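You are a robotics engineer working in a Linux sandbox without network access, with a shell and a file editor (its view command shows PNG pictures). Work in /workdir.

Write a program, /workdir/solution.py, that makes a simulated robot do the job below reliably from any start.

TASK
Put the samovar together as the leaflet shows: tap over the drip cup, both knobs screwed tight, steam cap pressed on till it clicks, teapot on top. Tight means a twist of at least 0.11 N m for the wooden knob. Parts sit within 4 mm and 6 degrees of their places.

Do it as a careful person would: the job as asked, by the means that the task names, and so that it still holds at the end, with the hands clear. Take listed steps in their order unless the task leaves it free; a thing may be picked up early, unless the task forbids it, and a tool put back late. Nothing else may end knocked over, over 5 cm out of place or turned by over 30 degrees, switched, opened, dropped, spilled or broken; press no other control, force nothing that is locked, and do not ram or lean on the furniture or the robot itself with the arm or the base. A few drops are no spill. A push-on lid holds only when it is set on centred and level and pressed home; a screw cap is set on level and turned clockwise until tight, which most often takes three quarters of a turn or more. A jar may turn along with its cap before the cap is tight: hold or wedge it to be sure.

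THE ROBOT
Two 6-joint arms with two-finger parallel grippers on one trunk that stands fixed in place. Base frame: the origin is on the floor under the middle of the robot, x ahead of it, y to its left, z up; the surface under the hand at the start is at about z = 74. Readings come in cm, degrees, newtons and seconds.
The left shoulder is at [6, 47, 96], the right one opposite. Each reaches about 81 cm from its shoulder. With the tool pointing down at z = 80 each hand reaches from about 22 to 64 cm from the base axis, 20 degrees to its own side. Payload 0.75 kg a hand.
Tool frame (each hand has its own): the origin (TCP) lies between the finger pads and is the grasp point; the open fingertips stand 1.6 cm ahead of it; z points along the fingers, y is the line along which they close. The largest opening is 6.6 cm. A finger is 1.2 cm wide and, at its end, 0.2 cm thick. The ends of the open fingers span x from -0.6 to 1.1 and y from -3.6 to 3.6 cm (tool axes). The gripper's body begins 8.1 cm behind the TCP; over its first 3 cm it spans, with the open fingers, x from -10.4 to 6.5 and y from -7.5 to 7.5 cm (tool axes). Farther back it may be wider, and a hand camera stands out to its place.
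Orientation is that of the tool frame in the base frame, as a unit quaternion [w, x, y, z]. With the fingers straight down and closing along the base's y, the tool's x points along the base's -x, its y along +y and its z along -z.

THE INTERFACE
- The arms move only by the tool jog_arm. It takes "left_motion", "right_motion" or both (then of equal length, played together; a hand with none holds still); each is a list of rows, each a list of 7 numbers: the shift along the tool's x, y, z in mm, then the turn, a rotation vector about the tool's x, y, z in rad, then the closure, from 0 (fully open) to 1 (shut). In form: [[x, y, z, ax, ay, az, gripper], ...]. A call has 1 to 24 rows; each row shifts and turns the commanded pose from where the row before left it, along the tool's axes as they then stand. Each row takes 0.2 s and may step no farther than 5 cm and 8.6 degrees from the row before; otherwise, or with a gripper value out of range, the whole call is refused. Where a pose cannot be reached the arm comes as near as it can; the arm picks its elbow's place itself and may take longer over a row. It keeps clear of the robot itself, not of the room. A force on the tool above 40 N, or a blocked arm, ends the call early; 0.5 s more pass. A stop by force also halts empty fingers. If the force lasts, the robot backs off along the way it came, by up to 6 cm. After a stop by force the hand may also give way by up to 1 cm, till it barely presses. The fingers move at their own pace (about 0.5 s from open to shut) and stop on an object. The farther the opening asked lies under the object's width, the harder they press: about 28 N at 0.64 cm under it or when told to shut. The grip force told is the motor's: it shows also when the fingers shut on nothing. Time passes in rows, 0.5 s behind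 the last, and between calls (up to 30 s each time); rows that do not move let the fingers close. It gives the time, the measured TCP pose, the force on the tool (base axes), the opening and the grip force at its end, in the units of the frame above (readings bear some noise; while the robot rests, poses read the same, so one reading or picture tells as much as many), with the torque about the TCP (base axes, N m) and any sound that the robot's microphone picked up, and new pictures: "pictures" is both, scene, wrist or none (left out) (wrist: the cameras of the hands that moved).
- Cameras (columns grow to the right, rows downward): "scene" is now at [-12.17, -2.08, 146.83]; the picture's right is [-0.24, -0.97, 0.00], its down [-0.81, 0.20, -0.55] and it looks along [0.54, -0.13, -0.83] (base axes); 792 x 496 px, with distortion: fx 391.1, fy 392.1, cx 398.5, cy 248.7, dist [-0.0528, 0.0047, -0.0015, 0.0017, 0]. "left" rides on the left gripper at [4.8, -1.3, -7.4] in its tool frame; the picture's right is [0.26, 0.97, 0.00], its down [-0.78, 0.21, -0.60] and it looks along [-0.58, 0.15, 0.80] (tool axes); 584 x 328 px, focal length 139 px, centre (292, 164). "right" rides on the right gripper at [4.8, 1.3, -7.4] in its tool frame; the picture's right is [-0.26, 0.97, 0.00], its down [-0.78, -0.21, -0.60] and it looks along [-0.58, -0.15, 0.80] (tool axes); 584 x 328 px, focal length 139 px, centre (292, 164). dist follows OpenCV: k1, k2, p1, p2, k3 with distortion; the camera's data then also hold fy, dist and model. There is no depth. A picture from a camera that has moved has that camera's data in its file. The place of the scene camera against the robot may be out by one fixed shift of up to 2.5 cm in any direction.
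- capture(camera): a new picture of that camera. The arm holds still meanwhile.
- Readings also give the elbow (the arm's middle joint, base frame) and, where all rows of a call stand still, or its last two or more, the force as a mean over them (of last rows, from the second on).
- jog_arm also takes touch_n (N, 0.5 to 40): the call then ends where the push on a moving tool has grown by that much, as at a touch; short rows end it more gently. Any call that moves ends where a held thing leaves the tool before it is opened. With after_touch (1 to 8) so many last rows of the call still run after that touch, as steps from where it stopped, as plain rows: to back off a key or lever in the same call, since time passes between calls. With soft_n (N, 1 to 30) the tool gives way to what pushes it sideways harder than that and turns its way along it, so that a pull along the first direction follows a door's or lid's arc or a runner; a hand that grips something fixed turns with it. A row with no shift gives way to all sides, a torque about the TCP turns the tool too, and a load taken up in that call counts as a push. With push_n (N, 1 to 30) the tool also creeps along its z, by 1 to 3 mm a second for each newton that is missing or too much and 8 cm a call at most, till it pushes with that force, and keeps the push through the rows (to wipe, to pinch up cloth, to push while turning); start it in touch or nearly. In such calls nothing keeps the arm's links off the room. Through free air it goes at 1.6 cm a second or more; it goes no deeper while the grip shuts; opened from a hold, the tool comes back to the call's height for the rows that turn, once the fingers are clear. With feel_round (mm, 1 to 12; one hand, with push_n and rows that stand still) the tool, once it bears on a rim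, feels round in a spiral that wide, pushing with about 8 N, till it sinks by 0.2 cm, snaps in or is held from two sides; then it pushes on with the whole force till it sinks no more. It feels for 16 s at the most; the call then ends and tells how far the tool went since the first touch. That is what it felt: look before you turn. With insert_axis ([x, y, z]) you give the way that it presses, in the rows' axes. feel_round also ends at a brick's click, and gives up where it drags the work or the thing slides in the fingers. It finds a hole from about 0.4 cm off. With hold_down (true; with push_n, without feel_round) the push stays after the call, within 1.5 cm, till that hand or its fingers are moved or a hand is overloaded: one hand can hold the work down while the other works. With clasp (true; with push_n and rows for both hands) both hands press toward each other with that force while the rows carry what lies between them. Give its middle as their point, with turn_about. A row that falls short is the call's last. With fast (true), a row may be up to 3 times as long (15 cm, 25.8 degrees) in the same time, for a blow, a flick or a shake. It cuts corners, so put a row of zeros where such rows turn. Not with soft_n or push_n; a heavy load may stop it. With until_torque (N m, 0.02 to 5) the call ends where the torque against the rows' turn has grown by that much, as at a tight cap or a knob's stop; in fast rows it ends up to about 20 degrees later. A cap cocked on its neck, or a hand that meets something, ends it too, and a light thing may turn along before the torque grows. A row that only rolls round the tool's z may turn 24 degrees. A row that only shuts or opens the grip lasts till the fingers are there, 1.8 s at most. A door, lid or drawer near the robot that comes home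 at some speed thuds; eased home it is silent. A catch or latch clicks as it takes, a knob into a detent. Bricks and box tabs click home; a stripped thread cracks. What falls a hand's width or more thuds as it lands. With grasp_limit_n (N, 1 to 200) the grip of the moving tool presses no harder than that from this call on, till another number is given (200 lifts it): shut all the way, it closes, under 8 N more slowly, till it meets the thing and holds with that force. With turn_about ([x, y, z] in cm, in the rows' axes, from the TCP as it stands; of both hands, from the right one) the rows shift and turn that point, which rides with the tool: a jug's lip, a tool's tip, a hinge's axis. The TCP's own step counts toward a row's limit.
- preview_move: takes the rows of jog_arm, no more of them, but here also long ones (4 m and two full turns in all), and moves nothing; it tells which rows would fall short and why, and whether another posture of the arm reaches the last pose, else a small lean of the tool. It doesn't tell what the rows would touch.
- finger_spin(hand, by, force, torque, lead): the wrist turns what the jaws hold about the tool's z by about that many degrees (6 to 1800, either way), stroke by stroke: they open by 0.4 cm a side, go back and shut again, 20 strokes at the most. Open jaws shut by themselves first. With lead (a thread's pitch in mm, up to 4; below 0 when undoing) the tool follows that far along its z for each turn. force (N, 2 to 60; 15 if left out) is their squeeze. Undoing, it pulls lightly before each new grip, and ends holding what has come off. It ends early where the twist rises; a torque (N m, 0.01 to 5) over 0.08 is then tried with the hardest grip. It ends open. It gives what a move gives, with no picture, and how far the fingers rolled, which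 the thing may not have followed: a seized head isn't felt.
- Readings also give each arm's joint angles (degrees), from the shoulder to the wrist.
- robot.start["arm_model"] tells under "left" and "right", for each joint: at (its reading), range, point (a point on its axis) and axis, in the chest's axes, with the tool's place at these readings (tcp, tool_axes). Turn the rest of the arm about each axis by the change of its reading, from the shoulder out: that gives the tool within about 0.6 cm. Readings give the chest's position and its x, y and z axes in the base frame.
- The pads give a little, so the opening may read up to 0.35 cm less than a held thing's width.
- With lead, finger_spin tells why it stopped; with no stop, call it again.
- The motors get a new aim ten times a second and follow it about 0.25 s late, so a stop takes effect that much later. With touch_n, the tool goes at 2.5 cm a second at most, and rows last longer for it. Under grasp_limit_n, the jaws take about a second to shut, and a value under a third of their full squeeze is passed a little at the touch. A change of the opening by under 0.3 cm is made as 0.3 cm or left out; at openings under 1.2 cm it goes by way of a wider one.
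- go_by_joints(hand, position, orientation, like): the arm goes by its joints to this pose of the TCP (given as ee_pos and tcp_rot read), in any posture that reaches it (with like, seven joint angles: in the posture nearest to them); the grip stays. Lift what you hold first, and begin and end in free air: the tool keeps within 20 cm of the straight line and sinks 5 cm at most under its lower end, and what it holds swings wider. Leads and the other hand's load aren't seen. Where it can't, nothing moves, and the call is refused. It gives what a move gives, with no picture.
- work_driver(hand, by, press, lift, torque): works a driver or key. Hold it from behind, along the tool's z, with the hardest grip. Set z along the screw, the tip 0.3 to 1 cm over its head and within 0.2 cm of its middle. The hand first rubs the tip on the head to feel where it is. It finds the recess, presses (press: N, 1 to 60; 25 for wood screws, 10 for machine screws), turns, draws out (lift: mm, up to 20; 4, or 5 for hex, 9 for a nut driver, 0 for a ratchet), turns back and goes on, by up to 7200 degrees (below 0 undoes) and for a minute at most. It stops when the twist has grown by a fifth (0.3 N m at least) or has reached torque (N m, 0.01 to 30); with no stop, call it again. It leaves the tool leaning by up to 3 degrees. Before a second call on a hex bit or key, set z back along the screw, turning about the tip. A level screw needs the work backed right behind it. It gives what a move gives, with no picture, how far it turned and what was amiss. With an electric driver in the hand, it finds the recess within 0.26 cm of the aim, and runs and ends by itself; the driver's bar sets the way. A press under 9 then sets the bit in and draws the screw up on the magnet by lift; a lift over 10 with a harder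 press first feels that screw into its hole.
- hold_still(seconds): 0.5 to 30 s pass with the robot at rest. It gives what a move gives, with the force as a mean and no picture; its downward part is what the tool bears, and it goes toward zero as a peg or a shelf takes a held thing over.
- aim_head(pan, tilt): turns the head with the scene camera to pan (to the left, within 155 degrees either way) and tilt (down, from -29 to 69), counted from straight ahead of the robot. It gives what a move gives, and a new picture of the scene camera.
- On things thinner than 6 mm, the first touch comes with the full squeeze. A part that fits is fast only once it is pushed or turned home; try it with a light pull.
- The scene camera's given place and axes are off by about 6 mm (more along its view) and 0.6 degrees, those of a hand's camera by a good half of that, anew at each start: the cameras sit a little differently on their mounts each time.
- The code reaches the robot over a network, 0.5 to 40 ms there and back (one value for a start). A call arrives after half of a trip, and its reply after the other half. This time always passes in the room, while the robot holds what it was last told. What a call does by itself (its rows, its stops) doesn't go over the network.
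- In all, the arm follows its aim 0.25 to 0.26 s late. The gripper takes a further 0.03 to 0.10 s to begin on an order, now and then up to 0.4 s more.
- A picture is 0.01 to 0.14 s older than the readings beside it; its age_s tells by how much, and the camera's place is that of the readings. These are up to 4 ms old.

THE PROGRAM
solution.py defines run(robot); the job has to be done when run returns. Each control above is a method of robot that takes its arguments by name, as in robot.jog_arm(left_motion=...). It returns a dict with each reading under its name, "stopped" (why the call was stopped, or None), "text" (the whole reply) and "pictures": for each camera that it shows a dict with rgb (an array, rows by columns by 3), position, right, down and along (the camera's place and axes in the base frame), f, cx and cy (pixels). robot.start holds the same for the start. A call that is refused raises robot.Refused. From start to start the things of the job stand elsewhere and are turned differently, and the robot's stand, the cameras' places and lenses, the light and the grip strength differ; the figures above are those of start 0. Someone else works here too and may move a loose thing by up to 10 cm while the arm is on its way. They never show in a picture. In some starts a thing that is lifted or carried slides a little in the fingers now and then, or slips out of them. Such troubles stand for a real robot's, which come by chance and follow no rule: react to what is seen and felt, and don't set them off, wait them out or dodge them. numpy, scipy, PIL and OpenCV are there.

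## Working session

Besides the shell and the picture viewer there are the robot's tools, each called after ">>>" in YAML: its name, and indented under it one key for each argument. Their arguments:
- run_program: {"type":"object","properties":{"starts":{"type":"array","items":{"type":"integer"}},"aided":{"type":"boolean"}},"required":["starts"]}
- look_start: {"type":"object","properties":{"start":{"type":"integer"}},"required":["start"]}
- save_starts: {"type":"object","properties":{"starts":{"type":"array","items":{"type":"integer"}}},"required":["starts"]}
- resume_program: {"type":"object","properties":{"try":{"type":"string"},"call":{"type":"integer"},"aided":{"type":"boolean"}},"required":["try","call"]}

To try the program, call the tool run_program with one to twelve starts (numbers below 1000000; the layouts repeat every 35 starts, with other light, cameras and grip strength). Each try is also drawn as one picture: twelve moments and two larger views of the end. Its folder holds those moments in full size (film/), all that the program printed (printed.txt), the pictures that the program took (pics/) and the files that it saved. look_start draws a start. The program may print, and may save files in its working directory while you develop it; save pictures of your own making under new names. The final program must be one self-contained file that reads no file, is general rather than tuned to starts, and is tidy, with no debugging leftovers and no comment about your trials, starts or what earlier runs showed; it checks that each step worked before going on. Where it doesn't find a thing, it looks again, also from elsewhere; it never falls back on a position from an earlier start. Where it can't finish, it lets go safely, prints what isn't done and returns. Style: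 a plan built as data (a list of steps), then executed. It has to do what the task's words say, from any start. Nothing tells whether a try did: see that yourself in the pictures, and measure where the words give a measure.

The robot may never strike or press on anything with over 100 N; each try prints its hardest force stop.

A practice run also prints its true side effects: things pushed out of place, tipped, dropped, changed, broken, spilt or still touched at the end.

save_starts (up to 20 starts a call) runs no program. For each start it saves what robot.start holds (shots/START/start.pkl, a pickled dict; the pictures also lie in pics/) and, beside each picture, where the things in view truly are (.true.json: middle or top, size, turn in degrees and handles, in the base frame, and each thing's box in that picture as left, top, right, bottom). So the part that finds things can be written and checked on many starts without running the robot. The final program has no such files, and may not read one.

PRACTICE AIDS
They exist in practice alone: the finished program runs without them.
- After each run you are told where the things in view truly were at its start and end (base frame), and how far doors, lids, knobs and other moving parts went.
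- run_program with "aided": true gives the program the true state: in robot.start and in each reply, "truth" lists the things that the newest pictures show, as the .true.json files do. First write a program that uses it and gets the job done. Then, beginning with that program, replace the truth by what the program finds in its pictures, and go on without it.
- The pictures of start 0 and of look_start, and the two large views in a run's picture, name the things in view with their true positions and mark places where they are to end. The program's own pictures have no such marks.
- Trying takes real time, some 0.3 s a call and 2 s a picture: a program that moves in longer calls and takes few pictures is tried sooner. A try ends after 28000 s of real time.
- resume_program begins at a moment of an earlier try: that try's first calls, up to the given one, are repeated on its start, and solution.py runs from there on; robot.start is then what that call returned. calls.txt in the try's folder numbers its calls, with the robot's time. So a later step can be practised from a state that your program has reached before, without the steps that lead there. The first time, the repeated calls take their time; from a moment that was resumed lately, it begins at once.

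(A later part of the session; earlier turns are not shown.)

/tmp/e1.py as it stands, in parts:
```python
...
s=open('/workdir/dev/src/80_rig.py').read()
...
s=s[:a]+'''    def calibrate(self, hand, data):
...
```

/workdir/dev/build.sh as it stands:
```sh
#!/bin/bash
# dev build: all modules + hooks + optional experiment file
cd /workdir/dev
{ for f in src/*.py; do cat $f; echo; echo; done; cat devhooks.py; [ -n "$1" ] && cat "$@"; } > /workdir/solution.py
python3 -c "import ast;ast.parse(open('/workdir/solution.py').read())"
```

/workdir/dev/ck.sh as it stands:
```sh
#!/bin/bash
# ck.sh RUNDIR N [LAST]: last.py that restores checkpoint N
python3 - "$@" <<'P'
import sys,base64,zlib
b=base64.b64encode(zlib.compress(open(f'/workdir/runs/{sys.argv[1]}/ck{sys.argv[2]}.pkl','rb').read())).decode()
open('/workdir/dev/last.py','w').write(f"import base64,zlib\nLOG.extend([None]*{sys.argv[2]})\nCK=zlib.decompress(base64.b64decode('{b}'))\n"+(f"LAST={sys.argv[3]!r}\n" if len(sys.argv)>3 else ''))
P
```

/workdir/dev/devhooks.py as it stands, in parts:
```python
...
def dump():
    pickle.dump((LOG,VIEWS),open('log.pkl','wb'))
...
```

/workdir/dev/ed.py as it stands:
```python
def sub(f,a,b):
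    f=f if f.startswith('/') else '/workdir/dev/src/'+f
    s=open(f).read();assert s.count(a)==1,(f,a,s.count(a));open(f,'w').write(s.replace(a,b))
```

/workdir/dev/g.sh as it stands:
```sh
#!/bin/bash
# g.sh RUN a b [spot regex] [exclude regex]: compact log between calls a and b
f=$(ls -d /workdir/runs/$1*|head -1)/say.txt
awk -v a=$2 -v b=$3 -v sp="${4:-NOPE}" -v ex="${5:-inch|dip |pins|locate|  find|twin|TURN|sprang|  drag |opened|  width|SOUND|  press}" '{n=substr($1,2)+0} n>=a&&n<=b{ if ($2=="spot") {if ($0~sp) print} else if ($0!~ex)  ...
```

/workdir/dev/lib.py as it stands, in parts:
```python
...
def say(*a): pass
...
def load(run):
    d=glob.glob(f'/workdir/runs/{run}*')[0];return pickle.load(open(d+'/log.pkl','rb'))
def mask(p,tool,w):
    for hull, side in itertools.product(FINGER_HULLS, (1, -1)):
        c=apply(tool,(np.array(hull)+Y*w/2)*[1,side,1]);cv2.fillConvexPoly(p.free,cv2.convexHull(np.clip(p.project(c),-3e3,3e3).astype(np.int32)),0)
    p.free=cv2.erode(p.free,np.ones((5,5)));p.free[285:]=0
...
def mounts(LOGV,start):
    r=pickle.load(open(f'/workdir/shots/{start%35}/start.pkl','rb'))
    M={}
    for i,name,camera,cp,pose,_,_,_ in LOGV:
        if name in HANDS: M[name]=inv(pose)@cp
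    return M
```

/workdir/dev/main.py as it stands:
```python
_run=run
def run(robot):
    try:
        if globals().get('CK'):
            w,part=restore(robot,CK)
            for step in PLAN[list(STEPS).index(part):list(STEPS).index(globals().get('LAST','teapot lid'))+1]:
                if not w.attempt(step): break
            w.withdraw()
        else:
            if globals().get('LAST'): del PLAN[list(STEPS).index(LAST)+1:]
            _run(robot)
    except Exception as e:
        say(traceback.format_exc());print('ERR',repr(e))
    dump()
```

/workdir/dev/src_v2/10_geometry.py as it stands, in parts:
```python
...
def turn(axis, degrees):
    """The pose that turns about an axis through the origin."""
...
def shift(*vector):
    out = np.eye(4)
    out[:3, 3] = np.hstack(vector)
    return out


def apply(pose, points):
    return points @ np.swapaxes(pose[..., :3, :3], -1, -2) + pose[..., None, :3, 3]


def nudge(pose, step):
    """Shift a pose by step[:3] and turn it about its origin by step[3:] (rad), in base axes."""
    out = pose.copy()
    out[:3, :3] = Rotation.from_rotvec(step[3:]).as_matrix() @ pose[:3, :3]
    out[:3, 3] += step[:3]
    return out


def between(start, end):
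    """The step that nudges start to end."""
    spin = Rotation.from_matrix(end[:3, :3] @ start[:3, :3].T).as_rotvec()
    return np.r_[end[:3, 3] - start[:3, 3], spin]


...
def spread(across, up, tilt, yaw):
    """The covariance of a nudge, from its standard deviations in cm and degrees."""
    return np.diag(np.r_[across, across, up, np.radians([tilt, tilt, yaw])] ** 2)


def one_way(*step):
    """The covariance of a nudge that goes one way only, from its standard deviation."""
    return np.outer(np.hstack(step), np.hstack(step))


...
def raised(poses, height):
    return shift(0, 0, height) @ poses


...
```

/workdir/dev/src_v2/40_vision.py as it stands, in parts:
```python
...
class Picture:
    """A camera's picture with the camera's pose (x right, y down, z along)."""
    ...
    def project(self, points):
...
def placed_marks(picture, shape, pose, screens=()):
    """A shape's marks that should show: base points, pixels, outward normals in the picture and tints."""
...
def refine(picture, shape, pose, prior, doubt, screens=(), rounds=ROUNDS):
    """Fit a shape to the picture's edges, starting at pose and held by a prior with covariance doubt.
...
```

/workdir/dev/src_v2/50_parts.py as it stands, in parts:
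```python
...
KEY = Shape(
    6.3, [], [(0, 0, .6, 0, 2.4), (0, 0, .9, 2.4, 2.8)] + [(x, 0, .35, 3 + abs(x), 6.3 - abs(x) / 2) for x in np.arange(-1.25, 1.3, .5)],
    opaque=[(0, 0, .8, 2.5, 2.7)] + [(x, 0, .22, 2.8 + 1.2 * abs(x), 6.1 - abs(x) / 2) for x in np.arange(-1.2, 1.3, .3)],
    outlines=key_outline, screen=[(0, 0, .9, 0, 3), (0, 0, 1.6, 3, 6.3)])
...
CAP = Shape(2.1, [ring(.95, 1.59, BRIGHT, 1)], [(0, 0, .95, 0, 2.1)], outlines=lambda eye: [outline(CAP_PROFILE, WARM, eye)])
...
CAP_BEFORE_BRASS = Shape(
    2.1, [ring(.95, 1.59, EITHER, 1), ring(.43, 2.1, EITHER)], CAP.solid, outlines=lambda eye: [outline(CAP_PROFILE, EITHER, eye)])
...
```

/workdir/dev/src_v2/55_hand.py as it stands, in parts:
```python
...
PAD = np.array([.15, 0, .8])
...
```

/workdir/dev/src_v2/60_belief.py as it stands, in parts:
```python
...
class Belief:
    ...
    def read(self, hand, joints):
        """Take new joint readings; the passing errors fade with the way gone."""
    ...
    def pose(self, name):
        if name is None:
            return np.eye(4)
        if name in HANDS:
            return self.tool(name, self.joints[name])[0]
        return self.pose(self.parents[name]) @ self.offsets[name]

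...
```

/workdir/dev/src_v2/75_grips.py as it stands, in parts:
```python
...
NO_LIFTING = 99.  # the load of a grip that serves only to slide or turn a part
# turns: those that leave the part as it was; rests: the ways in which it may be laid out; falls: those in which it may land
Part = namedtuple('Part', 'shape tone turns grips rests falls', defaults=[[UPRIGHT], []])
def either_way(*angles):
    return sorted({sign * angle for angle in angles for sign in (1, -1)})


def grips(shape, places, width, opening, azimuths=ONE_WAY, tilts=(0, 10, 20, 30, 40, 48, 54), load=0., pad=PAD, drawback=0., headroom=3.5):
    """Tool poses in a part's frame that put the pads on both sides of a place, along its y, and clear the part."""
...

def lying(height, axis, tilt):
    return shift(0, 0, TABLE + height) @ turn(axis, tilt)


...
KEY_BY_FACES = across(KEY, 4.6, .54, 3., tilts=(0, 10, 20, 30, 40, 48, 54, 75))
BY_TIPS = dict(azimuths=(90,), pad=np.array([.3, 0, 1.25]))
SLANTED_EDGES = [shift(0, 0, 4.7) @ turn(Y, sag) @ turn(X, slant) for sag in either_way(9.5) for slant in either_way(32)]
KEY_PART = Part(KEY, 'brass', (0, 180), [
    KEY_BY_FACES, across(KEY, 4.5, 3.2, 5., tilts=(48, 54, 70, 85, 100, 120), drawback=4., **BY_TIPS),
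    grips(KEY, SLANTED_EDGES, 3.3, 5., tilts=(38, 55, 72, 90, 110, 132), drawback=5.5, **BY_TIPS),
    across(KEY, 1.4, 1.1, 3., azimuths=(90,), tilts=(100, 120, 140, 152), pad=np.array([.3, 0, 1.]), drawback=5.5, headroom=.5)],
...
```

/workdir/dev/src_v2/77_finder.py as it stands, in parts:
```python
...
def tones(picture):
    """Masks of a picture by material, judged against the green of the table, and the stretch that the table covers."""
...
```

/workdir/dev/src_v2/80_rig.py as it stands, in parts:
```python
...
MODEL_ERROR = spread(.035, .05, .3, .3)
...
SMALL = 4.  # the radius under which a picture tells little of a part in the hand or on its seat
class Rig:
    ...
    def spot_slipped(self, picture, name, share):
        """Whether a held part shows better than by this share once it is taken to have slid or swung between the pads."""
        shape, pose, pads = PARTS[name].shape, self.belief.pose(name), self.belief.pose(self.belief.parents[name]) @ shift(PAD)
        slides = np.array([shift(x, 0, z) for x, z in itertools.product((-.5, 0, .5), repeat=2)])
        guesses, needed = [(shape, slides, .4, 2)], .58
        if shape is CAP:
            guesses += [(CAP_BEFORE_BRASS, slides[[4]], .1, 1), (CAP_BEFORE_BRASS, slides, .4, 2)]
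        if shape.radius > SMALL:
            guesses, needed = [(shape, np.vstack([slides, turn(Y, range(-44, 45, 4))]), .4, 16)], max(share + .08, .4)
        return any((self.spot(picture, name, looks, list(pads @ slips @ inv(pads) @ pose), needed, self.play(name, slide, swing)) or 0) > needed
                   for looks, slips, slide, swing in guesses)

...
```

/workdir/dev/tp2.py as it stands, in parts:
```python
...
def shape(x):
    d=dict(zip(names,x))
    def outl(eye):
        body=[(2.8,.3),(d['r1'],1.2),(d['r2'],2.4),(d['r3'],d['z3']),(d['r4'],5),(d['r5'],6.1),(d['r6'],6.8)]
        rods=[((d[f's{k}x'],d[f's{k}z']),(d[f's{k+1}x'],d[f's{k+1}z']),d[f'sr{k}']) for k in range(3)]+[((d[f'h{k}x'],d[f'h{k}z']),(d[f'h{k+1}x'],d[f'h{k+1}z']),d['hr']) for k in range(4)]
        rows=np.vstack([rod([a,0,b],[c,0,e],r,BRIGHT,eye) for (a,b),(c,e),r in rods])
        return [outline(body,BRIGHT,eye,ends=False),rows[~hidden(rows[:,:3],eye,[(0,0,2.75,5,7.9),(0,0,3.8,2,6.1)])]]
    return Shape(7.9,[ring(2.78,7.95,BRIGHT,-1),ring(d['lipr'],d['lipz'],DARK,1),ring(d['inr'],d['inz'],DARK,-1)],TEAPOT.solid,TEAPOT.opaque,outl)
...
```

```bash
cd /workdir/dev && grep -n "^SHOWN\|^SMALL\|FAINT *[,=]" src/*.py | head -4; grep -n "def play" -A7 src/80_rig.py; grep -n "def picture" -A18 src/80_rig.py | grep -v '#dev' | cut -c1-170; cat > t_.py <<'E'
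from lib import *
import re,os
cnt={}
for d in sorted(glob.glob('/workdir/runs/0[67]*')):
    if not os.path.exists(d+'/say.txt'): continue
    held=None;prev=None
    for l in open(d+'/say.txt'):
        m=re.match(r'\[(\d+)\]\s+pick (.+?) (left|right)',l)
        if m: held=m[2]
        if 'opened' in l or 'TROUBLE' in l: held=None
        m=re.match(r'\[(\d+)\]\s+spot (.{11,}?) +(ok|BAD) +d(\d+) sh([\d.]+).*true-fit \[(.*?)\]',l)
        if m and m[2].strip()==held:
            tf=np.array(m[6].split(),float);key=(d[14:],m[1],held)
            cnt.setdefault(key,[]).append((m[3],float(m[5]),tf[2]))
tot={}
for k,v in cnt.items():
    t=tot.setdefault(k[2],[0,0,[]]);t[0]+=1
    if len(v)>1 and v[0][0]=='BAD' and v[1][0]=='BAD': t[1]+=1
    if abs(v[0][2])>.8 and abs(v[-1][2])>.6: t[2].append('%s@%s:%.1f'%(k[0],k[1],v[0][2]))
for k,t in tot.items(): print(k,t[0],t[1],t[2][:8])
print([(k[:2],[x[1] for x in v]) for k,v in cnt.items() if k[2]=='tap key' and len(v)>1 and v[1][0]=='BAD'])
E
python3 t_.py
```

```text
src/80_rig.py:6:SHOWN, FAINT = .45, .35  # the shares of its marks from which a part counts as seen, at once or where no other pose fits better
src/80_rig.py:7:SMALL = 4.  # the radius under which a picture tells little of a part in the hand or on its seat
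41:    def play(self, name, slide, swing):
42-        """The covariance of a held part's slip between the pads, by so many cm and degrees."""
43-        pads = self.belief.pose(self.belief.parents[name]) @ shift(PAD)
44-        x, y, z = pads[:3, :3].T
45-        swinging = one_way(np.cross(y, self.belief.pose(name)[:3, 3] - pads[:3, 3]), y) * np.radians(swing) ** 2
46-        return one_way(x * slide, 0, 0, 0) + one_way(z * slide, 0, 0, 0) + swinging
47-
48-    def picture(self, source):
48:    def picture(self, source):
49-        """A new picture of the scene camera or of a hand's, with the robot itself masked."""
50-        shot = self.robot.capture(camera=source)
52-        picture = Picture(shot['pictures'][source], self.belief.pose(source + ' camera'))
53-        picture.camera = source + ' camera'
54-        if source in HANDS:
55-            for hull, side in itertools.product(FINGER_HULLS, (1, -1)):
56-                corners = apply(self.arms[source].tool, (np.array(hull) + Y * self.reply[source + '_width'] / 2) * [1, side, 1])
57-                cv2.fillConvexPoly(picture.free, cv2.convexHull(np.clip(picture.project(corners), -3e3, 3e3).astype(np.int32)), 0)
58-            picture.free = cv2.erode(picture.free, np.ones((5, 5)))
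59-            picture.free[285:] = 0
60-        hide_platform(picture)
61-        balls = [ball for hand in HANDS if hand != source for ball in zip(*arm_balls(hand, self.arms[hand].joints, hand_balls(WIDEST)))]
62-        return covered(picture, [(Shape(0, [], [(0, 0, radius, -radius, radius)]), shift(middle)) for middle, radius in balls])
63-
64-    def calibrate(self, hand, data):
65-        """Learn where a hand's camera sits from a picture of its open fingers."""
66-        picture = Picture(data)
first knob 947 193 []
second knob 936 219 []
ash pan 381 32 []
grate 327 1 []
urn 533 3 ['062_start293@217:-4.3', '069_start348@422:-1.5']
tap key 443 220 ['060_start271@297:-1.5', '060_start271@300:-1.7', '060_start271@302:-1.8', '060_start271@315:-1.7', '060_start271@328:-1.7', '060_start271@347:-1.7', '060_start271@366:-1.7', '060_start271@380:-1.8']
ring lid 444 0 []
steam cap 336 103 []
crown 393 4 []
teapot 544 10 ['061_start279@131:-4.4']
teapot lid 380 9 []
[(('060_start267', '294'), [0.32, 0.5]), (('060_start268', '370'), [0.39, 0.47]), (('060_start268', '372'), [0.33, 0.35]), (('060_start269', '313'), [0.1, 0.24]), (('060_start269', '315'), [0.12, 0.29]), (('060_start270', '291'), [0.37, 0.37]), (('060_start270', '293'), [0.41, 0.41]), (('060_start270', '295'), [0.32, 0.39]), (('060_start271', '297'), [0.27, 0.43]), (('060_start271', '300'), [0.17, 0.38]), (('060_start271', '302'), [0.18, 0.41]), (('060_start271', '315'), [0.16, 0.4]), (('060_start271', '328'), [0.19, 0.42]), (('060_start271', '347'), [0.18, 0.46]), (('060_start271', '366'), [0.2, 0.44]), (('060_start271', '380'), [0.17, 0.4]), (('060_start271', '395'), [0.16, 0.41]), (('060_start271', '408'), [0.19, 0.43]), (('060_start271', '421'), [0.21, 0.47]), (('060_start271', '442'), [0.21, 0.48]), (('060_start271',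 '455'), [0.18, 0.42]), (('060_start271', '482'), [0.42, 0.46]), (('060_start271', '503'), [0.38, 0.43]), (('060_start271', '514'), [0.4, 0.47]), (('060_start271', '536'), [0.37, 0.43]), (('060_start271', '548'), [0.4, 0.42]), (('060_start271', '561'), [0.4, 0.45]), (('060_start271', '574'), [0.42, 0.46]), (('060_start271', '602'), [0.4, 0.41]), (('060_start271', '624'), [0.38, 0.5]), (('060_start271', '693'), [0.33, 0.41]), (('060_start272', '313'), [0.42, 0.43]), (('060_start272', '316'), [0.31, 0.35]), (('060_start272', '318'), [0.33, 0.32]), (('060_start273', '292'), [0.4, 0.47]), (('060_start274', '336'), [0.45, 0.5]), (('060_start274', '340'), [0.31, 0.32]), (('060_start274', '342'), [0.31, 0.48]), (('060_start276', '418'), [0.42, 0.43]), (('060_start276', '423'), [0.35, 0.38]), (('060_start276', '433'), [0.34, 0.35]), (('060_start277', '345'), [0.36, 0.45]), (('060_start277', '347'), [0.44, 0.51]), (('060_start277', '349'), [0.34, 0.36]), (('060_start278', '472'), [0.31, 0.34]), (('060_start278', '474'), [0.14, 0.18]), (('062_start285', '33'), [0.43, 0.45]), (('062_start285', '35'), [0.45, 0.46]), (('062_start286', '31'), [0.42, 0.43]), (('062_start286', '33'), [0.43, 0.44]), (('062_start286', '35'), [0.43, 0.43]), (('062_start286', '254'), [0.41, 0.41]), (('062_start286', '256'), [0.41, 0.42]), (('062_start286', '258'), [0.32, 0.36]), (('062_start287', '283'), [0.41, 0.44]), (('062_start287', '286'), [0.36, 0.37]), (('062_start289', '373'), [0.44, 0.49]), (('062_start290', '317'), [0.42, 0.44]), (('062_start290', '322'), [0.41, 0.4]), (('062_start291', '333'), [0.44, 0.44]), (('062_start291', '336'), [0.39, 0.38]), (('062_start291', '338'), [0.28, 0.29]), (('062_start292', '381'), [0.35, 0.29]), (('062_start292', '383'), [0.43, 0.45]), (('062_start293', '295'), [0.33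, 0.33]), (('062_start293', '297'), [0.35, 0.36]), (('062_start294', '366'), [0.43, 0.44]), (('062_start294', '368'), [0.37, 0.37]), (('062_start295', '376'), [0.37, 0.49]), (('063_start297', '279'), [0.44, 0.47]), (('063_start297', '281'), [0.29, 0.43]), (('063_start297', '283'), [0.39, 0.38]), (('063_start298', '334'), [0.43, 0.45]), (('063_start299', '342'), [0.39, 0.42]), (('063_start299', '344'), [0.3, 0.34]), (('063_start300', '394'), [0.44, 0.49]), (('063_start300', '397'), [0.33, 0.3]), (('063_start300', '399'), [0.36, 0.35]), (('063_start301', '270'), [0.39, 0.42]), (('063_start301', '274'), [0.4, 0.41]), (('063_start302', '243'), [0.43, 0.42]), (('063_start302', '246'), [0.34, 0.39]), (('063_start302', '248'), [0.33, 0.38]), (('063_start303', '439'), [0.42, 0.46]), (('063_start303', '441'), [0.39, 0.42]), (('063_start303', '443'), [0.38, 0.4]), (('063_start304', '337'), [0.23, 0.28]), (('063_start304', '339'), [0.21, 0.38]), (('063_start305', '289'), [0.33, 0.37]), (('063_start305', '291'), [0.34, 0.36]), (('063_start306', '232'), [0.41, 0.44]), (('063_start306', '234'), [0.32, 0.37]), (('063_start307', '319'), [0.36, 0.39]), (('063_start307', '322'), [0.42, 0.42]), (('063_start307', '324'), [0.42, 0.47]), (('063_start308', '268'), [0.44, 0.53]), (('063_start308', '270'), [0.43, 0.47]), (('063_start308', '272'), [0.31, 0.42]), (('064_start311', '380'), [0.38, 0.4]), (('064_start312', '364'), [0.37, 0.37]), (('064_start312', '366'), [0.32, 0.37]), (('064_start314', '294'), [0.4, 0.39]), (('064_start314', '296'), [0.37, 0.41]), (('064_start314', '307'), [0.4, 0.39]), (('064_start314', '318'), [0.39, 0.49]), (('064_start314', '333'), [0.42, 0.41]), (('064_start315', '365'), [0.21, 0.35]), (('064_start315', '367'), [0.24, 0.28]), (('064_start316', '357'), [0.4, 0.43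]), (('064_start316', '359'), [0.24, 0.37]), (('064_start318', '32'), [0.45, 0.5]), (('064_start318', '34'), [0.44, 0.49]), (('064_start318', '410'), [0.31, 0.33]), (('064_start318', '412'), [0.27, 0.31]), (('064_start319', '397'), [0.44, 0.48]), (('064_start319', '402'), [0.33, 0.42]), (('064_start323', '519'), [0.18, 0.31]), (('065_start321', '426'), [0.4, 0.5]), (('065_start322', '267'), [0.44, 0.45]), (('065_start322', '270'), [0.37, 0.42]), (('065_start322', '272'), [0.36, 0.54]), (('065_start324', '446'), [0.45, 0.51]), (('065_start324', '450'), [0.44, 0.41]), (('065_start326', '324'), [0.42, 0.42]), (('065_start327', '310'), [0.16, 0.55]), (('065_start327', '312'), [0.13, 0.66]), (('065_start328', '345'), [0.35, 0.34]), (('065_start328', '347'), [0.34, 0.43]), (('065_start329', '330'), [0.43, 0.48]), (('065_start329', '332'), [0.29, 0.35]), (('065_start329', '334'), [0.39, 0.39]), (('065_start329', '351'), [0.32, 0.36]), (('065_start332', '281'), [0.43, 0.54]), (('065_start332', '283'), [0.41, 0.42]), (('065_start332', '285'), [0.41, 0.41]), (('066_start334', '29'), [0.42, 0.43]), (('066_start334', '42'), [0.25, 0.4, 0.25, 0.6]), (('066_start334', '112'), [0.38, 0.44]), (('066_start334', '319'), [0.45, 0.45]), (('066_start335', '32'), [0.42, 0.47]), (('066_start335', '161'), [0.42, 0.47]), (('066_start335', '273'), [0.39, 0.39]), (('066_start335', '444'), [0.39, 0.52]), (('066_start335', '449'), [0.44, 0.49]), (('066_start337', '264'), [0.42, 0.45]), (('066_start337', '267'), [0.33, 0.37]), (('066_start337', '269'), [0.41, 0.42]), (('066_start350', '346'), [0.41, 0.47]), (('066_start350', '349'), [0.36, 0.41]), (('066_start350', '351'), [0.33, 0.44]), (('066_start363', '319'), [0.28, 0.31]), (('066_start363', '321'), [0.25, 0.26]), (('067_start333', '330'), [0.44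, 0.43]), (('067_start333', '335'), [0.41, 0.45]), (('067_start336', '267'), [0.39, 0.41]), (('067_start340', '280'), [0.4, 0.46]), (('067_start340', '282'), [0.34, 0.4]), (('067_start340', '284'), [0.43, 0.42]), (('067_start341', '301'), [0.38, 0.5]), (('067_start341', '303'), [0.31, 0.44]), (('067_start342', '334'), [0.45, 0.47]), (('067_start342', '337'), [0.35, 0.38]), (('067_start342', '339'), [0.38, 0.43]), (('067_start343', '320'), [0.42, 0.45]), (('067_start343', '322'), [0.42, 0.45]), (('067_start343', '324'), [0.29, 0.37]), (('067_start346', '381'), [0.38, 0.39]), (('067_start346', '383'), [0.37, 0.43]), (('067_start346', '394'), [0.32, 0.32]), (('070_start349', '280'), [0.45, 0.46]), (('070_start349', '284'), [0.34, 0.43]), (('070_start349', '286'), [0.27, 0.37]), (('070_start351', '292'), [0.31, 0.28]), (('070_start351', '294'), [0.22, 0.49]), (('070_start353', '29'), [0.39, 0.47]), (('070_start353', '32'), [0.42, 0.41]), (('070_start353', '34'), [0.41, 0.41]), (('070_start353', '407'), [0.44, 0.47]), (('070_start353', '412'), [0.4, 0.43]), (('070_start354', '360'), [0.38, 0.45]), (('070_start355', '407'), [0.45, 0.49]), (('070_start355', '412'), [0.27, 0.37]), (('070_start356', '61'), [0.44, 0.46]), (('070_start356', '357'), [0.41, 0.42]), (('070_start356', '359'), [0.32, 0.33]), (('070_start356', '361'), [0.43, 0.32]), (('070_start357', '288'), [0.4, 0.45]), (('070_start357', '291'), [0.36, 0.45]), (('070_start398', '387'), [0.44, 0.46]), (('070_start398', '390'), [0.33, 0.47]), (('070_start398', '392'), [0.43, 0.34]), (('071_start358', '516'), [0.43, 0.44]), (('071_start358', '518'), [0.41, 0.41]), (('071_start358', '520'), [0.29, 0.48]), (('073_start410', '330'), [0.42, 0.43]), (('073_start410', '332'), [0.41, 0.44]), (('073_start410', '334'), [0.35, 0.46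]), (('073_start412', '353'), [0.44, 0.44]), (('073_start412', '355'), [0.37, 0.37]), (('073_start413', '322'), [0.21, 0.56]), (('073_start413', '324'), [0.22, 0.36]), (('073_start413', '326'), [0.2, 0.37]), (('073_start413', '341'), [0.23, 0.36]), (('073_start413', '365'), [0.31, 0.35]), (('073_start413', '377'), [0.26, 0.27]), (('073_start413', '392'), [0.27, 0.3]), (('073_start413', '407'), [0.37, 0.24]), (('073_start413', '417'), [0.37, 0.26]), (('073_start413', '428'), [0.24, 0.25]), (('073_start416', '405'), [0.35, 0.41]), (('073_start416', '408'), [0.31, 0.3]), (('073_start416', '410'), [0.29, 0.32]), (('073_start416', '425'), [0.34, 0.37]), (('073_start417', '337'), [0.35, 0.43]), (('073_start417', '339'), [0.33, 0.35]), (('073_start417', '341'), [0.27, 0.29]), (('073_start420', '427'), [0.45, 0.47]), (('073_start420', '432'), [0.44, 0.45]), (('073_start435', '350'), [0.04, 0.09]), (('073_start435', '352'), [0.04, 0.3])]
```

```bash
cd /workdir/dev && cat > kx.py <<'E'
from lib import *
import re,os
out=[]
for d in sorted(glob.glob('/workdir/runs/0[67]*')):
    if not os.path.exists(d+'/log.pkl') or not (d[14:17] in ('067','070','073','065') or '271' in d): continue
    held=None;calls=[];first=False
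    for l in open(d+'/say.txt'):
        m=re.match(r'\[(\d+)\]\s+pick (.+?) (left|right)',l)
        if m: held,hand,k=m[2],m[3],0
        if 'opened' in l or 'TROUBLE' in l: held=None
        m=re.match(r'\[(\d+)\]\s+spot tap key +(ok|BAD) +d(\d+) sh([\d.]+).*?sur[\d.]+ \[(.*?)\] \[(.*?)\] true-fit \[(.*?)\]',l)
        if m and held=='tap key' and (not calls or calls[-1][0]!=int(m[1])) and k<5:
            f=lambda s:np.array(s.split(),float);k+=1
            calls.append((int(m[1]),hand,k,float(m[4]),np.r_[f(m[5]),np.radians(f(m[6]))],f(m[7])))
    if not calls: continue
    LOG,V=pickle.load(open(d+'/log.pkl','rb'));M=mounts(V,0) if os.path.exists('/workdir/shots/0/start.pkl') else None
    for c,hand,k,sh,step,tf in calls:
        v=[v for v in V if v[0]==c and v[1]=='tap key'][0]
        if v[2]!=hand+' camera' or hand not in M: continue
        r=LOG[c-1][-1]
        wd=[e[-1][hand+'_width'] for e in LOG[c-4:c] if hand+'_width' in e[-1]][-1]
        if wd>1: continue
        out.append((d[14:],c,k,sh,r['pictures'][hand],v[3],v[3]@inv(M[hand]),wd,nudge(v[4],-step),tf+step[:3]))
pickle.dump(out,open('kx.pkl','wb'));print(len(out))
E
time python3 kx.py; cat > t_.py <<'E'
from lib import *
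D=pickle.load(open('kx.pkl','rb'));rows=[]
for run,c,k,sh,pic,cam,tool,wd,prior,err in D:
    p=Picture(pic,cam.copy());mask(p,tool,wd)
    side=np.sign((cam[:3,3]-prior[:3,3])@prior[:3,0])
    a=np.radians(np.arange(25,86,5));P=apply(prior,np.c_[side*1.5*np.cos(a),0*a,4.7+1.5*np.sin(a)])
    u,v=np.round(p.project(P)).astype(int).T
    T=tones(p);br=T['brass'] if isinstance(T,dict) else None
    rows.append((run,c,k,sh,round(err[2],1),round(float(np.mean(cv2.dilate(np.float32(br),np.ones((1,5)))[v,u])),2)))
rows.sort(key=lambda r:r[-1])
for r in rows[:24]: print(*r)
print([r for r in rows[24:] if r[4]<-.8])
E
python3 t_.py; grep -n "def tones" -A16 src/77_finder.py | cut -c1-150
```

```text
150
073_start435 352 3 0.04 -0.1 0.15
073_start435 347 1 0.55 -0.0 0.23
073_start435 350 2 0.04 -0.1 0.31
067_start339 343 2 0.48 -0.1 0.38
065_start327 312 3 0.13 -0.1 0.46
073_start418 426 1 0.63 -0.0 0.46
065_start327 310 2 0.16 -0.1 0.54
060_start271 300 2 0.17 -1.9 0.62
060_start271 302 3 0.18 -2.0 0.62
060_start271 315 4 0.16 -1.9 0.62
060_start271 328 5 0.19 -1.9 0.62
065_start322 267 1 0.44 -0.0 0.62
060_start271 297 1 0.27 -1.7 0.69
065_start329 330 1 0.43 0.0 0.69
073_start413 322 1 0.21 -2.0 0.69
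073_start417 66 2 0.62 -0.6 0.69
067_start333 330 1 0.44 0.0 0.77
067_start336 265 2 0.47 0.1 0.77
067_start336 267 3 0.39 0.0 0.77
067_start339 340 1 0.55 -0.0 0.77
067_start346 381 2 0.38 -0.2 0.77
067_start346 383 3 0.37 -0.2 0.77
067_start346 394 4 0.32 -0.2 0.77
070_start357 288 1 0.4 0.0 0.77
[('073_start413', 324, 2, 0.22, np.float64(-2.2), 0.77), ('073_start413', 341, 4, 0.23, np.float64(-2.1), 0.77), ('073_start413', 365, 5, 0.31, np.float64(-2.2), 0.77), ('073_start413', 326, 3, 0.2, np.float64(-2.0), 0.85)]
6:def tones(picture):
7-    """Masks of a picture by material, judged against the green of the table, and the stretch that the table covers."""
8-    rgb = cv2.GaussianBlur(picture.rgb, (0, 0), .6) + 4
9-    green = (rgb[..., 1] > 1.17 * rgb[..., 0]) & (rgb[..., 1] > rgb[..., 2]) & (picture.free > 0)
10-    ratio = np.log(rgb / np.median(rgb[green if green.any() else ~green], 0))
11-    light = ratio[..., 1]
12-    red, blue = ratio[..., 0] - light, ratio[..., 2] - light
13-    grey, black = (red > .14) & (red < .6) & (blue > -.05), (light < -.55) & (blue > -.25) & (red + blue > .1) & (red < .5)
14-    table = (red < .14) & (abs(blue) < .3) & (light < .4) & ~black & (picture.free > 0)
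15-    _, labels, sizes, _ = cv2.connectedComponentsWithStats(cv2.erode(table.astype(np.uint8), np.ones((3, 3))))
16-    stretch = np.isin(labels, 1 + np.flatnonzero(sizes[1:, 4] > sizes[1:, 4].max(initial=0) / 6)).astype(np.uint8)
17-    if stretch.any():
18-        cv2.fillConvexPoly(stretch, cv2.convexHull(cv2.findNonZero(stretch)), 1)
19-    return {'table': table, 'stretch': stretch, 'black': black,
20-            'steel': grey & (abs(light) < .6), 'white': grey & (light > .35),
21-            'brass': (blue < -.45) & (red > .1) & (red < .8 - .3 * (blue + .45)),
22-            'brown': (red > .5) & (light < -.1) & (blue > -1.2), 'wood': (red > .45) & (light > -.3) & (abs(blue + .45) < .35)}
real	0m11.371s
user	0m4.217s
sys	0m1.842s
```

```bash
cd /workdir/dev && grep -n "def key_outline" -A12 src/50_parts.py | cut -c1-170; cat > t_.py <<'E'
from lib import *
import time
D=pickle.load(open('kx.pkl','rb'));rows=[];t0=time.time()
def play(pads,pose,slide,swing):
    x,y,z=pads[:3,:3].T
    return one_way(x*slide,0,0,0)+one_way(z*slide,0,0,0)+one_way(np.cross(y,pose[:3,3]-pads[:3,3]),y)*np.radians(swing)**2
for run,c,k,sh,pic,cam,tool,wd,prior,err in D:
    if sh>.45: continue
    p=Picture(pic,cam.copy());mask(p,tool,wd);pads=tool@shift(PAD)
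    def best(slips,slide,swing):
        loose=3*(spread(.1,.1,1,1)+play(pads,prior,slide,swing))+4*MODEL_ERROR
        count=len(placed_marks(p,KEY,prior,[])[0])
        f=max((refine(p,KEY,s,prior,loose,[]) for s in pads@slips@inv(pads)@prior),key=lambda f:f[2]*min(f[3],count))
        st=between(prior,f[0]);return round(f[2],2),st[:3].round(1),round(st@inv(loose)@st,1)
    b=best(np.array([shift(x,0,z) for x in (-.5,0,.5) for z in (1.2,1.6,2,2.4)]),1,6)
    rows.append((run,c,k,sh,err.round(1),*b))
rows.sort(key=lambda r:-(r[5]-r[3]))
for i,r in enumerate(rows):
    if i<16 or r[4][2]<-.8: print(i,*r)
print(len(rows),time.time()-t0)
E
python3 t_.py
```

```text
39:def key_outline(eye):
40-    bow = [(.8, 3.05), (1.6, 4.33), (1.46, 5.64), (0, 6.3)]
41-    rows = [outline([(.45, 0), (.6, 2.4), (.9, 2.45), (.9, 2.75)], WARM, eye)]
42-    for side, face, ((x0, z0), (x1, z1)) in itertools.product((1, -1), (Y, -Y), zip(bow, bow[1:])):
43-        start, end = np.array([side * x0, 0, z0]) + .27 * face, np.array([side * x1, 0, z1]) + .27 * face
44-        rim = unit(np.array([side * (z1 - z0), 0, x0 - x1]))
45-        if (eye - start) @ rim * ((eye - start) @ face) < 0:
46-            rows.append(line(start, end, rim + face, WARM, pitch=.25))
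47-    return rows
48-
49-
50-def knob_outline(eye):
51-    rows = outline([(1., 0), (1., 1.15), (1.22, 1.6), (1.23, 3.02), (.66, 3.55)], BROWN, eye)
0 073_start413 322 1 0.21 [-0.1  0.2 -2. ] 0.69 [-0.5  0.  -1.9] 1.4
1 073_start435 350 2 0.04 [-0.4 -0.2 -0.1] 0.42 [ 0.1 -0.5  0.4] 1.9
2 060_start271 315 4 0.16 [-0.2  0.2 -1.9] 0.53 [ 0.  -0.  -1.4] 1.7
3 060_start271 302 3 0.18 [-0.2  0.3 -2. ] 0.54 [ 0.1 -0.2 -1.7] 2.4
4 060_start271 328 5 0.19 [-0.2  0.3 -1.9] 0.54 [ 0.   0.  -1.4] 1.5
5 073_start435 352 3 0.04 [-0.3 -0.2 -0.1] 0.38 [-0.1 -0.5  0. ] 1.1
6 060_start271 300 2 0.17 [-0.2  0.2 -1.9] 0.51 [-0.  -0.3 -1.7] 3.3
7 073_start413 326 3 0.2 [ 0.  0. -2.] 0.5 [-0.2 -0.4 -1.4] 1.1
8 060_start271 297 1 0.27 [-0.7 -0.1 -1.7] 0.56 [-0.2 -0.1 -1.6] 2.0
9 073_start413 324 2 0.22 [ 0.1  0.  -2.2] 0.48 [ 0.   0.  -1.5] 1.7
10 065_start322 272 3 0.36 [ 0.   0.  -0.4] 0.61 [ 0.1 -0.1 -0. ] 1.1
11 073_start413 341 4 0.23 [-0.  -0.2 -2.1] 0.48 [ 0.   0.  -1.6] 2.3
12 070_start351 294 3 0.22 [ 0.6 -0.  -0.1] 0.45 [-0.   0.6 -1.5] 2.1
13 067_start341 303 3 0.31 [-0.2  0.1 -0. ] 0.46 [-0.1 -0.1 -0.5] 0.2
14 073_start416 410 3 0.29 [-0.7  0.8 -0.2] 0.44 [-0.  -0.5 -1.6] 1.3
15 065_start322 270 2 0.37 [-0.   0.  -0.3] 0.51 [ 0.  -0.1  0.2] 0.7
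53 073_start413 365 5 0.31 [-0.1 -0.7 -2.2] 0.34 [ 0.1  0.1 -0.8] 0.3
86 8.312814235687256
```

```bash
cd /workdir/dev && cat > e_.py <<'E'
from ed import sub
sub('80_rig.py','''        guesses, needed = [(shape, slides, .4, 2)], .58
        if shape is CAP:
            guesses += [(CAP_BEFORE_BRASS, slides[[4]], .1, 1), (CAP_BEFORE_BRASS, slides, .4, 2)]
        if shape.radius > SMALL:
            guesses, needed = [(shape, np.vstack([slides, turn(Y, range(-44, 45, 4))]), .4, 16)], max(share + .08, .4)
''','''        guesses = [(shape, slides, .4, 2, .58)]
        if shape is CAP:
            guesses += [(CAP_BEFORE_BRASS, slides[[4]], .1, 1, .58), (CAP_BEFORE_BRASS, slides, .4, 2, .58)]
        if shape is KEY:
            sunk = np.vstack([inv(pads) @ raised(pads, -depth) @ slides[1::3] for depth in (1.2, 1.6, 2, 2.4)])
            guesses += [(KEY, sunk, 1, 6, max(share + .26, .5))]
        if shape.radius > SMALL:
            guesses = [(shape, np.vstack([slides, turn(Y, range(-44, 45, 4))]), .4, 16, max(share + .08, .4))]
''')
sub('80_rig.py',"for looks, slips, slide, swing in guesses)","for looks, slips, slide, swing, needed in guesses)")
sub('75_grips.py',"for slant in either_way(32)]","for slant in either_way(32, 50)]")
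sub('75_grips.py',"tilts=(38, 55, 72, 90, 110, 132), drawback=5.5","tilts=(38, 50, 62, 75, 90, 105, 118, 130, 142), drawback=5.5")
E
python3 e_.py; python3 - <<'E'
import re
p='/workdir/dev/src/75_grips.py';s=open(p).read()
a=s.index("SLANTED_EDGES =");b=s.index("KEY_PART =")
s=s[:a]+s[b:]
s=s.replace("    grips(KEY, SLANTED_EDGES, 3.3, 5., tilts=(38, 50, 62, 75, 90, 105, 118, 130, 142), drawback=5.5, **BY_TIPS),\n","    by_slanted_edges(32, 5.5), by_slanted_edges(50, 8.),\n")
s=s.replace("BY_TIPS = dict(azimuths=(90,), pad=np.array([.3, 0, 1.25]))\n","")
s=s.replace("# turns: those that leave","BY_TIPS = dict(azimuths=(90,), pad=np.array([.3, 0, 1.25]))\n# turns: those that leave")
s=s.replace('''def lying(height''','''def by_slanted_edges(slant, drawback):
    """Grips on the bow of a lying key, so many degrees off square."""
    places = [shift(0, 0, 4.7) @ turn(Y, sag) @ turn(X, angle) for sag in either_way(9.5) for angle in either_way(slant)]
    return grips(KEY, places, 3.3, 5., tilts=(38, 50, 62, 75, 90, 105, 118, 130, 142), drawback=drawback, **BY_TIPS)


def lying(height''')
open(p,'w').write(s)
E
sed -n '/^KEY_BY_FACES/,/^CAP_PART/p' src/75_grips.py; ./ck.sh 073_start413 304 'tap key' && ./build.sh main.py last.py && echo ok
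```

```text
KEY_BY_FACES = across(KEY, 4.6, .54, 3., tilts=(0, 10, 20, 30, 40, 48, 54, 75))
KEY_PART = Part(KEY, 'brass', (0, 180), [
    KEY_BY_FACES, across(KEY, 4.5, 3.2, 5., tilts=(48, 54, 70, 85, 100, 120), drawback=4., **BY_TIPS),
    by_slanted_edges(32, 5.5), by_slanted_edges(50, 8.),
    across(KEY, 1.4, 1.1, 3., azimuths=(90,), tilts=(100, 120, 140, 152), pad=np.array([.3, 0, 1.]), drawback=5.5, headroom=.5)],
    falls=[lying(1.35, X, 99.5), lying(.44, Y, 75)])
CAP_PART = Part(CAP, 'brass', ANY_TURN, [
ok
```

>>> resume_program:
  try: "073_start413"
  call: 304
  aided: true

```text
start 413: the program ran to its end; ended at 606 s after 56 calls; force stops 0; side effects: none; picture: runs/074_start413/film.png
truly, at the start (base frame, cm): samovar foot middle [53.5, 5.8, 77.1], turned -121.0 degrees; ash pan middle [38.6, -20.2, 75.0], turned -144.0 degrees; iron grate middle [29.7, -14.5, 75.4], turned -95.0 degrees; samovar urn middle [52.5, 36.6, 82.9], turned 77.0 degrees; ring lid middle [53.8, -16.2, 75.7], turned -179.0 degrees; samovar crown middle [51.4, -31.9, 76.2], turned 167.0 degrees; small teapot middle [38.9, -35.7, 77.9], turned 81.0 degrees; small teapot lid middle [26.1, -29.2, 75.6], turned 62.0 degrees; tap key middle [34.4, 38.6, 77.1], turned -8.0 degrees; wooden knob middle [36.6, -2.9, 75.2], turned 17.0 degrees; wooden knob middle [32.5, 14.2, 75.2], turned 62.0 degrees; steam cap middle [27.5, -41.0, 75.0], turned 180.0 degrees; key block middle [30.0, 36.0, 75.1], turned -90.0 degrees
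truly, at the end (base frame, cm): samovar foot middle [30.9, 5.0, 77.1], turned -121.0 degrees; samovar urn middle [32.8, 3.7, 88.3], turned -121.0 degrees; ring lid middle [53.8, -16.2, 75.7], turned -179.0 degrees; samovar crown middle [51.4, -31.9, 76.2], turned 167.0 degrees; small teapot middle [38.9, -35.7, 77.9], turned 81.0 degrees; small teapot lid middle [26.1, -29.2, 75.6], turned 62.0 degrees; tap key middle [25.5, 8.0, 86.7], turned 60.0 degrees; wooden knob middle [50.5, -45.8, 75.8], turned -69.0 degrees; wooden knob middle [49.9, 49.3, 75.8], turned 89.0 degrees; steam cap middle [27.5, -41.0, 75.0], turned 180.0 degrees; key block middle [30.0, 36.0, 75.1], turned -90.0 degrees
```

```bash
cd /workdir/dev && ./g.sh 074_start413 304 460 "tap key" "inch|dip |pins|  find|twin|turn |  drag " | head -40; ./ck.sh 073_start413 458 'tap key' && ./build.sh main.py last.py && echo ok
```

```text
[304] STEP tap key t 536.0
[304] LEG tap key left cost 2.0 True [34. 38. 74.] -> [25. 8. 84.] yaw -122 lean 0 tilt 0
[308] spot tap key ok d19 sh0.69 n82/82 sur0.6 [-0. -0.03 0.01] [-0.4 0. 2.9] tf [-0.06 0.28 -0.06] yaw -180 tilt 0
[310] spot tap key ok d16 sh0.59 n89/89 sur0.7 [0. -0. 0.02] [-0.5 0.1 1.6] tf [-0.05 0.26 -0.07] yaw -179 tilt 0
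[314] pick tap key left miss [-0. -0.01 -0.07 -0. 0. 0.01] [-16.24 12.65 132.09 -0.42 34.91 -6.39] T c [34.4, 38.6, 77.1] tilt 0 yaw -8.0 be [0.06 -0.25 0.05]
[316] width 0.48
[319] spot tap key BAD d14 sh0.15 n43/47 sur0.0 [0.02 -0.01 -0.01] [0.2 0.2 0.1] tf [-0.19 0.28 -1.87] yaw -180 tilt 9
[319] spot tap key BAD d14 sh0.52 n58/47 sur3.0 [-0.44 0.06 -1.03] [0.7 -0.1 0.2] tf [0.28 0.21 -0.85] yaw 180 tilt 9
[319] spot tap key ok d15 sh0.58 n62/47 sur1.0 [-0.33 0.05 -1.51] [0.3 0.4 -0.4] tf [0.16 0.22 -0.37] yaw -179 tilt 9
[319] in hand [0.11 -0.01 1.6 0.02 0.4 0.02] T c [34.2, 38.8, 78.2] tilt 9 yaw -10.0 be [-0.16 -0.2 0.36]
[319] safe way True
[321] spot tap key ok d15 sh0.53 n60/60 sur0.8 [0.02 -0.07 -0.07] [0.7 -0.6 0.5] tf [0.23 0.35 -0.25] yaw 180 tilt 8
[323] spot tap key BAD d15 sh0.42 n60/59 sur0.2 [0.03 -0.03 0.03] [-0.3 -0. -0.1] tf [0.25 0.34 -0.26] yaw -179 tilt 9
[323] spot tap key BAD d15 sh0.42 n60/59 sur0.2 [0.03 -0.02 0.04] [-0.4 -0. -0.] tf [0.25 0.34 -0.26] yaw -179 tilt 9
[323] spot tap key BAD d15 sh0.43 n59/59 sur0.2 [0.03 -0.02 0.05] [-0.4 -0. -0.2] tf [0.25 0.34 -0.27] yaw -179 tilt 9
[325] settled [0.18 -0.32 3.49 -1.75 -0.71 -0.16] T c [25.8, 8.3, 89.9] tilt 10 yaw 58.0 be [-0.26 -0.41 0.24]
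[331] poke [0. 0.] False [0.03 -0.28 2.63 -0.99 -0.08 -0.31] T c [25.6, 8.3, 89.0] tilt 10 yaw 58.0 be [-0.22 -0.37 0.28]
[331] sunk -0.28
[333] spot tap key BAD d15 sh0.40 n60/59 sur0.1 [0.04 0.02 0.03] [-0. -0.2 -0.1] tf [0.19 0.36 -0.27] yaw -180 tilt 9
[333] spot tap key BAD d15 sh0.43 n58/59 sur0.1 [0.06 0.07 0.14] [0.7 -0.5 -0.] tf [0.16 0.3 -0.38] yaw -180 tilt 9
[333] spot tap key BAD d15 sh0.44 n58/59 sur0.1 [0.07 0.08 0.15] [0.9 -0.6 0.1] tf [0.16 0.3 -0.39] yaw -180 tilt 9
[335] settled [0.11 -0.24 3.61 -1.55 -0.77 -0.34] T c [25.7, 8.4, 90.0] tilt 10 yaw 58.0 be [-0.22 -0.42 0.24]
[344] poke [0. 0.] True [-0.13 0.17 1.82 0.72 0.38 -0.22] T c [25.6, 8.7, 88.2] tilt 9 yaw 58.0 be [-0.36 -0.3 0.25]
[344] sunk 0.53
[350] upset? 0.557627716478905 T c [32.6, 4.0, 88.3] tilt 1 yaw -121.0 be [-0.11 -0.29 -0.]
[353] down [-0.31 0.06 0.45 0.88 0.82 -0.74]
[355] opened [0.06 0.11 1.7 -0.24 0.43 0.15]
[357] spot tap key ok d20 sh0.48 n71/71 sur0.6 [0.08 -0.12 -0.] [0.4 0.3 -0.9] tf [0.14 -0.18 0.05] yaw -176 tilt 0
[357] placed tap key [-0.04 -0.04 0.01 0.48 0.42 -0.71] T c [25.5, 8.0, 86.7] tilt 0 yaw 60.0 be [-0.16 0.2 -0.05]
[357] yaw doubt tap key 1.3200088380440054
[357] misfit tap key [0.06 -0.01 0.01 -0.61 0.18 -0.71] T c [25.5, 8.0, 86.7] tilt 0 yaw 60.0 be [-0.16 0.2 -0.05]
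[357] aside 0.04233032946812333
ok
```

>>> resume_program:
  try: "073_start413"
  call: 458
  aided: true

```text
start 413: the program ran to its end; ended at 769 s after 26 calls; force stops 0; side effects: none; picture: runs/075_start413/film.png
truly, at the start (base frame, cm): samovar foot middle [53.5, 5.8, 77.1], turned -121.0 degrees; ash pan middle [38.6, -20.2, 75.0], turned -144.0 degrees; iron grate middle [29.7, -14.5, 75.4], turned -95.0 degrees; samovar urn middle [52.5, 36.6, 82.9], turned 77.0 degrees; ring lid middle [53.8, -16.2, 75.7], turned -179.0 degrees; samovar crown middle [51.4, -31.9, 76.2], turned 167.0 degrees; small teapot middle [38.9, -35.7, 77.9], turned 81.0 degrees; small teapot lid middle [26.1, -29.2, 75.6], turned 62.0 degrees; tap key middle [34.4, 38.6, 77.1], turned -8.0 degrees; wooden knob middle [36.6, -2.9, 75.2], turned 17.0 degrees; wooden knob middle [32.5, 14.2, 75.2], turned 62.0 degrees; steam cap middle [27.5, -41.0, 75.0], turned 180.0 degrees; key block middle [30.0, 36.0, 75.1], turned -90.0 degrees
truly, at the end (base frame, cm): samovar foot middle [30.9, 5.0, 77.1], turned -121.0 degrees; samovar urn middle [33.0, 4.1, 88.3], turned -126.0 degrees; ring lid middle [53.8, -16.2, 75.7], turned -179.0 degrees; samovar crown middle [51.4, -31.9, 76.2], turned 167.0 degrees; small teapot middle [38.9, -35.7, 77.9], turned 81.0 degrees; small teapot lid middle [26.1, -29.2, 75.6], turned 62.0 degrees; tap key middle [32.4, 10.0, 75.6], turned 62.0 degrees; wooden knob middle [50.5, -45.8, 75.8], turned -69.0 degrees; wooden knob middle [49.9, 49.3, 75.8], turned 89.0 degrees; steam cap middle [27.5, -41.0, 75.0], turned 180.0 degrees; key block middle [30.0, 36.0, 75.1], turned -90.0 degrees
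tap key: no way leads the tap key to its seat
tap key: no way leads the tap key to its seat
tap key: no way leads the tap key to its seat
tap key: no way leads the tap key to its seat
tap key: no way leads the tap key to its seat
tap key: no way leads the tap key to its seat
tap key: no way leads the tap key to its seat
tap key: no way leads the tap key to its seat
tap key: no way leads the tap key to its seat
tap key: no way leads the tap key to its seat
```

```bash
cd /workdir/dev && ./g.sh 075_start413 458 484 "tap key" "inch|dip |pins|  find|twin|turn |  drag " | head -32
```

```text
[458] STEP tap key t 710.7
[458] TROUBLE no way leads the tap key to its seat
[460] STEP tap key t 714.0
[460] TROUBLE no way leads the tap key to its seat
[462] spot tap key BAD d84 sh0.00 n111/111 sur0.0 [0. 0. 0.] [0. 0. 0.] tf [2.28 22. -0.93] yaw -79 tilt 68
[462] VANISHED tap key
[462] locate -1.00 0.00 None
[462] locate -1.00 0.00 None
[462] locate -1.00 0.00 None
[462] STEP tap key t 715.8
[463] locate -1.00 0.00 None
[463] locate -1.00 0.00 None
[463] locate -1.00 0.00 None
[466] locate 0.41 0.31 [31.17 10.83 74.]
[466] locate -1.00 0.00 None
[466] locate -1.00 0.00 None
[469] locate -1.00 0.00 None
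[469] locate -1.00 0.00 None
[469] locate -1.00 0.00 None
[473] locate -1.00 0.00 None
[473] locate -1.00 0.00 None
[473] locate -1.00 0.00 None
[476] locate -1.00 0.00 None
[476] locate -1.00 0.00 None
[476] locate -1.00 0.00 None
[480] locate 0.63 0.61 [31.94 9.91 74.]
[480] locate -1.00 0.00 None
[480] locate 0.61 0.27 [29.69 10.94 74.44]
[480] spot tap key ok d33 sh0.50 n52/52 sur0.0 [-0.05 -0.02 -0.] [0.1 -0.1 -1.6] tf [-0.86 -2.47 0.42] yaw -80 tilt 68
[480] TROUBLE no way leads the tap key to its seat
[480] STEP tap key t 759.0
[480] TROUBLE no way leads the tap key to its seat
```

```bash
cd /workdir/dev && cat keydrop.py; ls -d ../runs/0[56]* | wc -l
```

```text
_whole=_run
def _run(robot):
    if not any(t['name']=='samovar foot' and round(t['centre'][0],1) in (53.3,54.3) and round(t['centre'][1],1) in (12.2,-2.2) for t in robot.start['truth']): return _whole(robot)
    w=Builder(robot);w.survey();w.choose_site(5);RNG=np.random.default_rng(int(robot.start['left_ee_pos'][0]*100))
    name='tap key'
    for k in range(5):
        for tries in range(5):
            try:
                w.recover()
                if w.missing(): w.survey()
                if 90<lean(w.belief.pose(name)) and not tries:
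                  for fam in (2,3,2)[:2+k%2]:
                    hs=holds(name);P=w.belief.pose(name);th=w.things([name])
                    picks=holding_costs(name,P[None],th)[0];S,c=w.spots(name);m=np.array([abs(lean(s)-99.5)<2 for s in S]);S,c=S[m][:60],c[m][:60]
                    puts=holding_costs(name,S,th)+c[:,None,None]
                    tot=picks.min(0)+puts.min(1)+np.array([0 if g is KEY_PART.grips[fam] else np.inf for _,g,_ in hs])+RNG.uniform(0,6,len(hs))
                    if np.isinf(tot.min()): print('none',fam);continue
                    row,hold=np.unravel_index(tot.argmin(),tot.shape)
                    leg=make_leg(name,tot.min(),hold,picks,puts[row],S[row],False);w.carry(name,leg)
                    t=true_of(w,name);print('RELAY',fam,len(LOG),'tilt',round(180-lean(P@leg.grip)),round(lean(leg.grip)),'->',t and (t['tilt'],(t['centre']-middle_of(KEY,leg.goal)).round(1)),round(wrap(heading(w.belief.pose(name)[:3,2])-heading(leg.goal[:3,2]))))
                leg=w.stage(name,[]);w.grasp(name,leg);w.lift(name,leg);arm=w.arms[leg.hand]
                t=true_of(w,name);print('IN HAND',len(LOG),t and t['tilt'],round(lean(w.belief.pose(name))))
                if k==4: return
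                S,c=w.spots(name);c=c+norm(S[:,:2,3]-[44,np.sign(SHOULDERS[leg.hand][1])*25],axis=1)/8;G=shift(S[c.argmin()][:2,3],RNG.uniform(84,88))
                T=[G@turn(Z,z)@turn(Y,a)@DOWN for z in range(0,360,45) for a in (-60,-30,0,30,60)];T=[t for t in T if leeway(solve(leg.hand,t))>5 and lean(t@inv(leg.grip))>45 and clearance(*arm_balls(leg.hand,solve(leg.hand,t),hand_balls(5)),w.things([name]))>2]
                w.go(leg.hand,w.belief.readings_for(leg.hand,T[RNG.integers(len(T))]))
                arm.set_fingers(5);w.call('hold_still',seconds=2);w.held=None
                w.picture('scene');t=true_of(w,name);print(' fell',t and (t['centre'],t['tilt']))
                break
            except Trouble as e:
                say('TROUBLE',e);print(len(LOG),e)
                if 'not in sight' in str(e) and tries>2: return
        else: return
131
```

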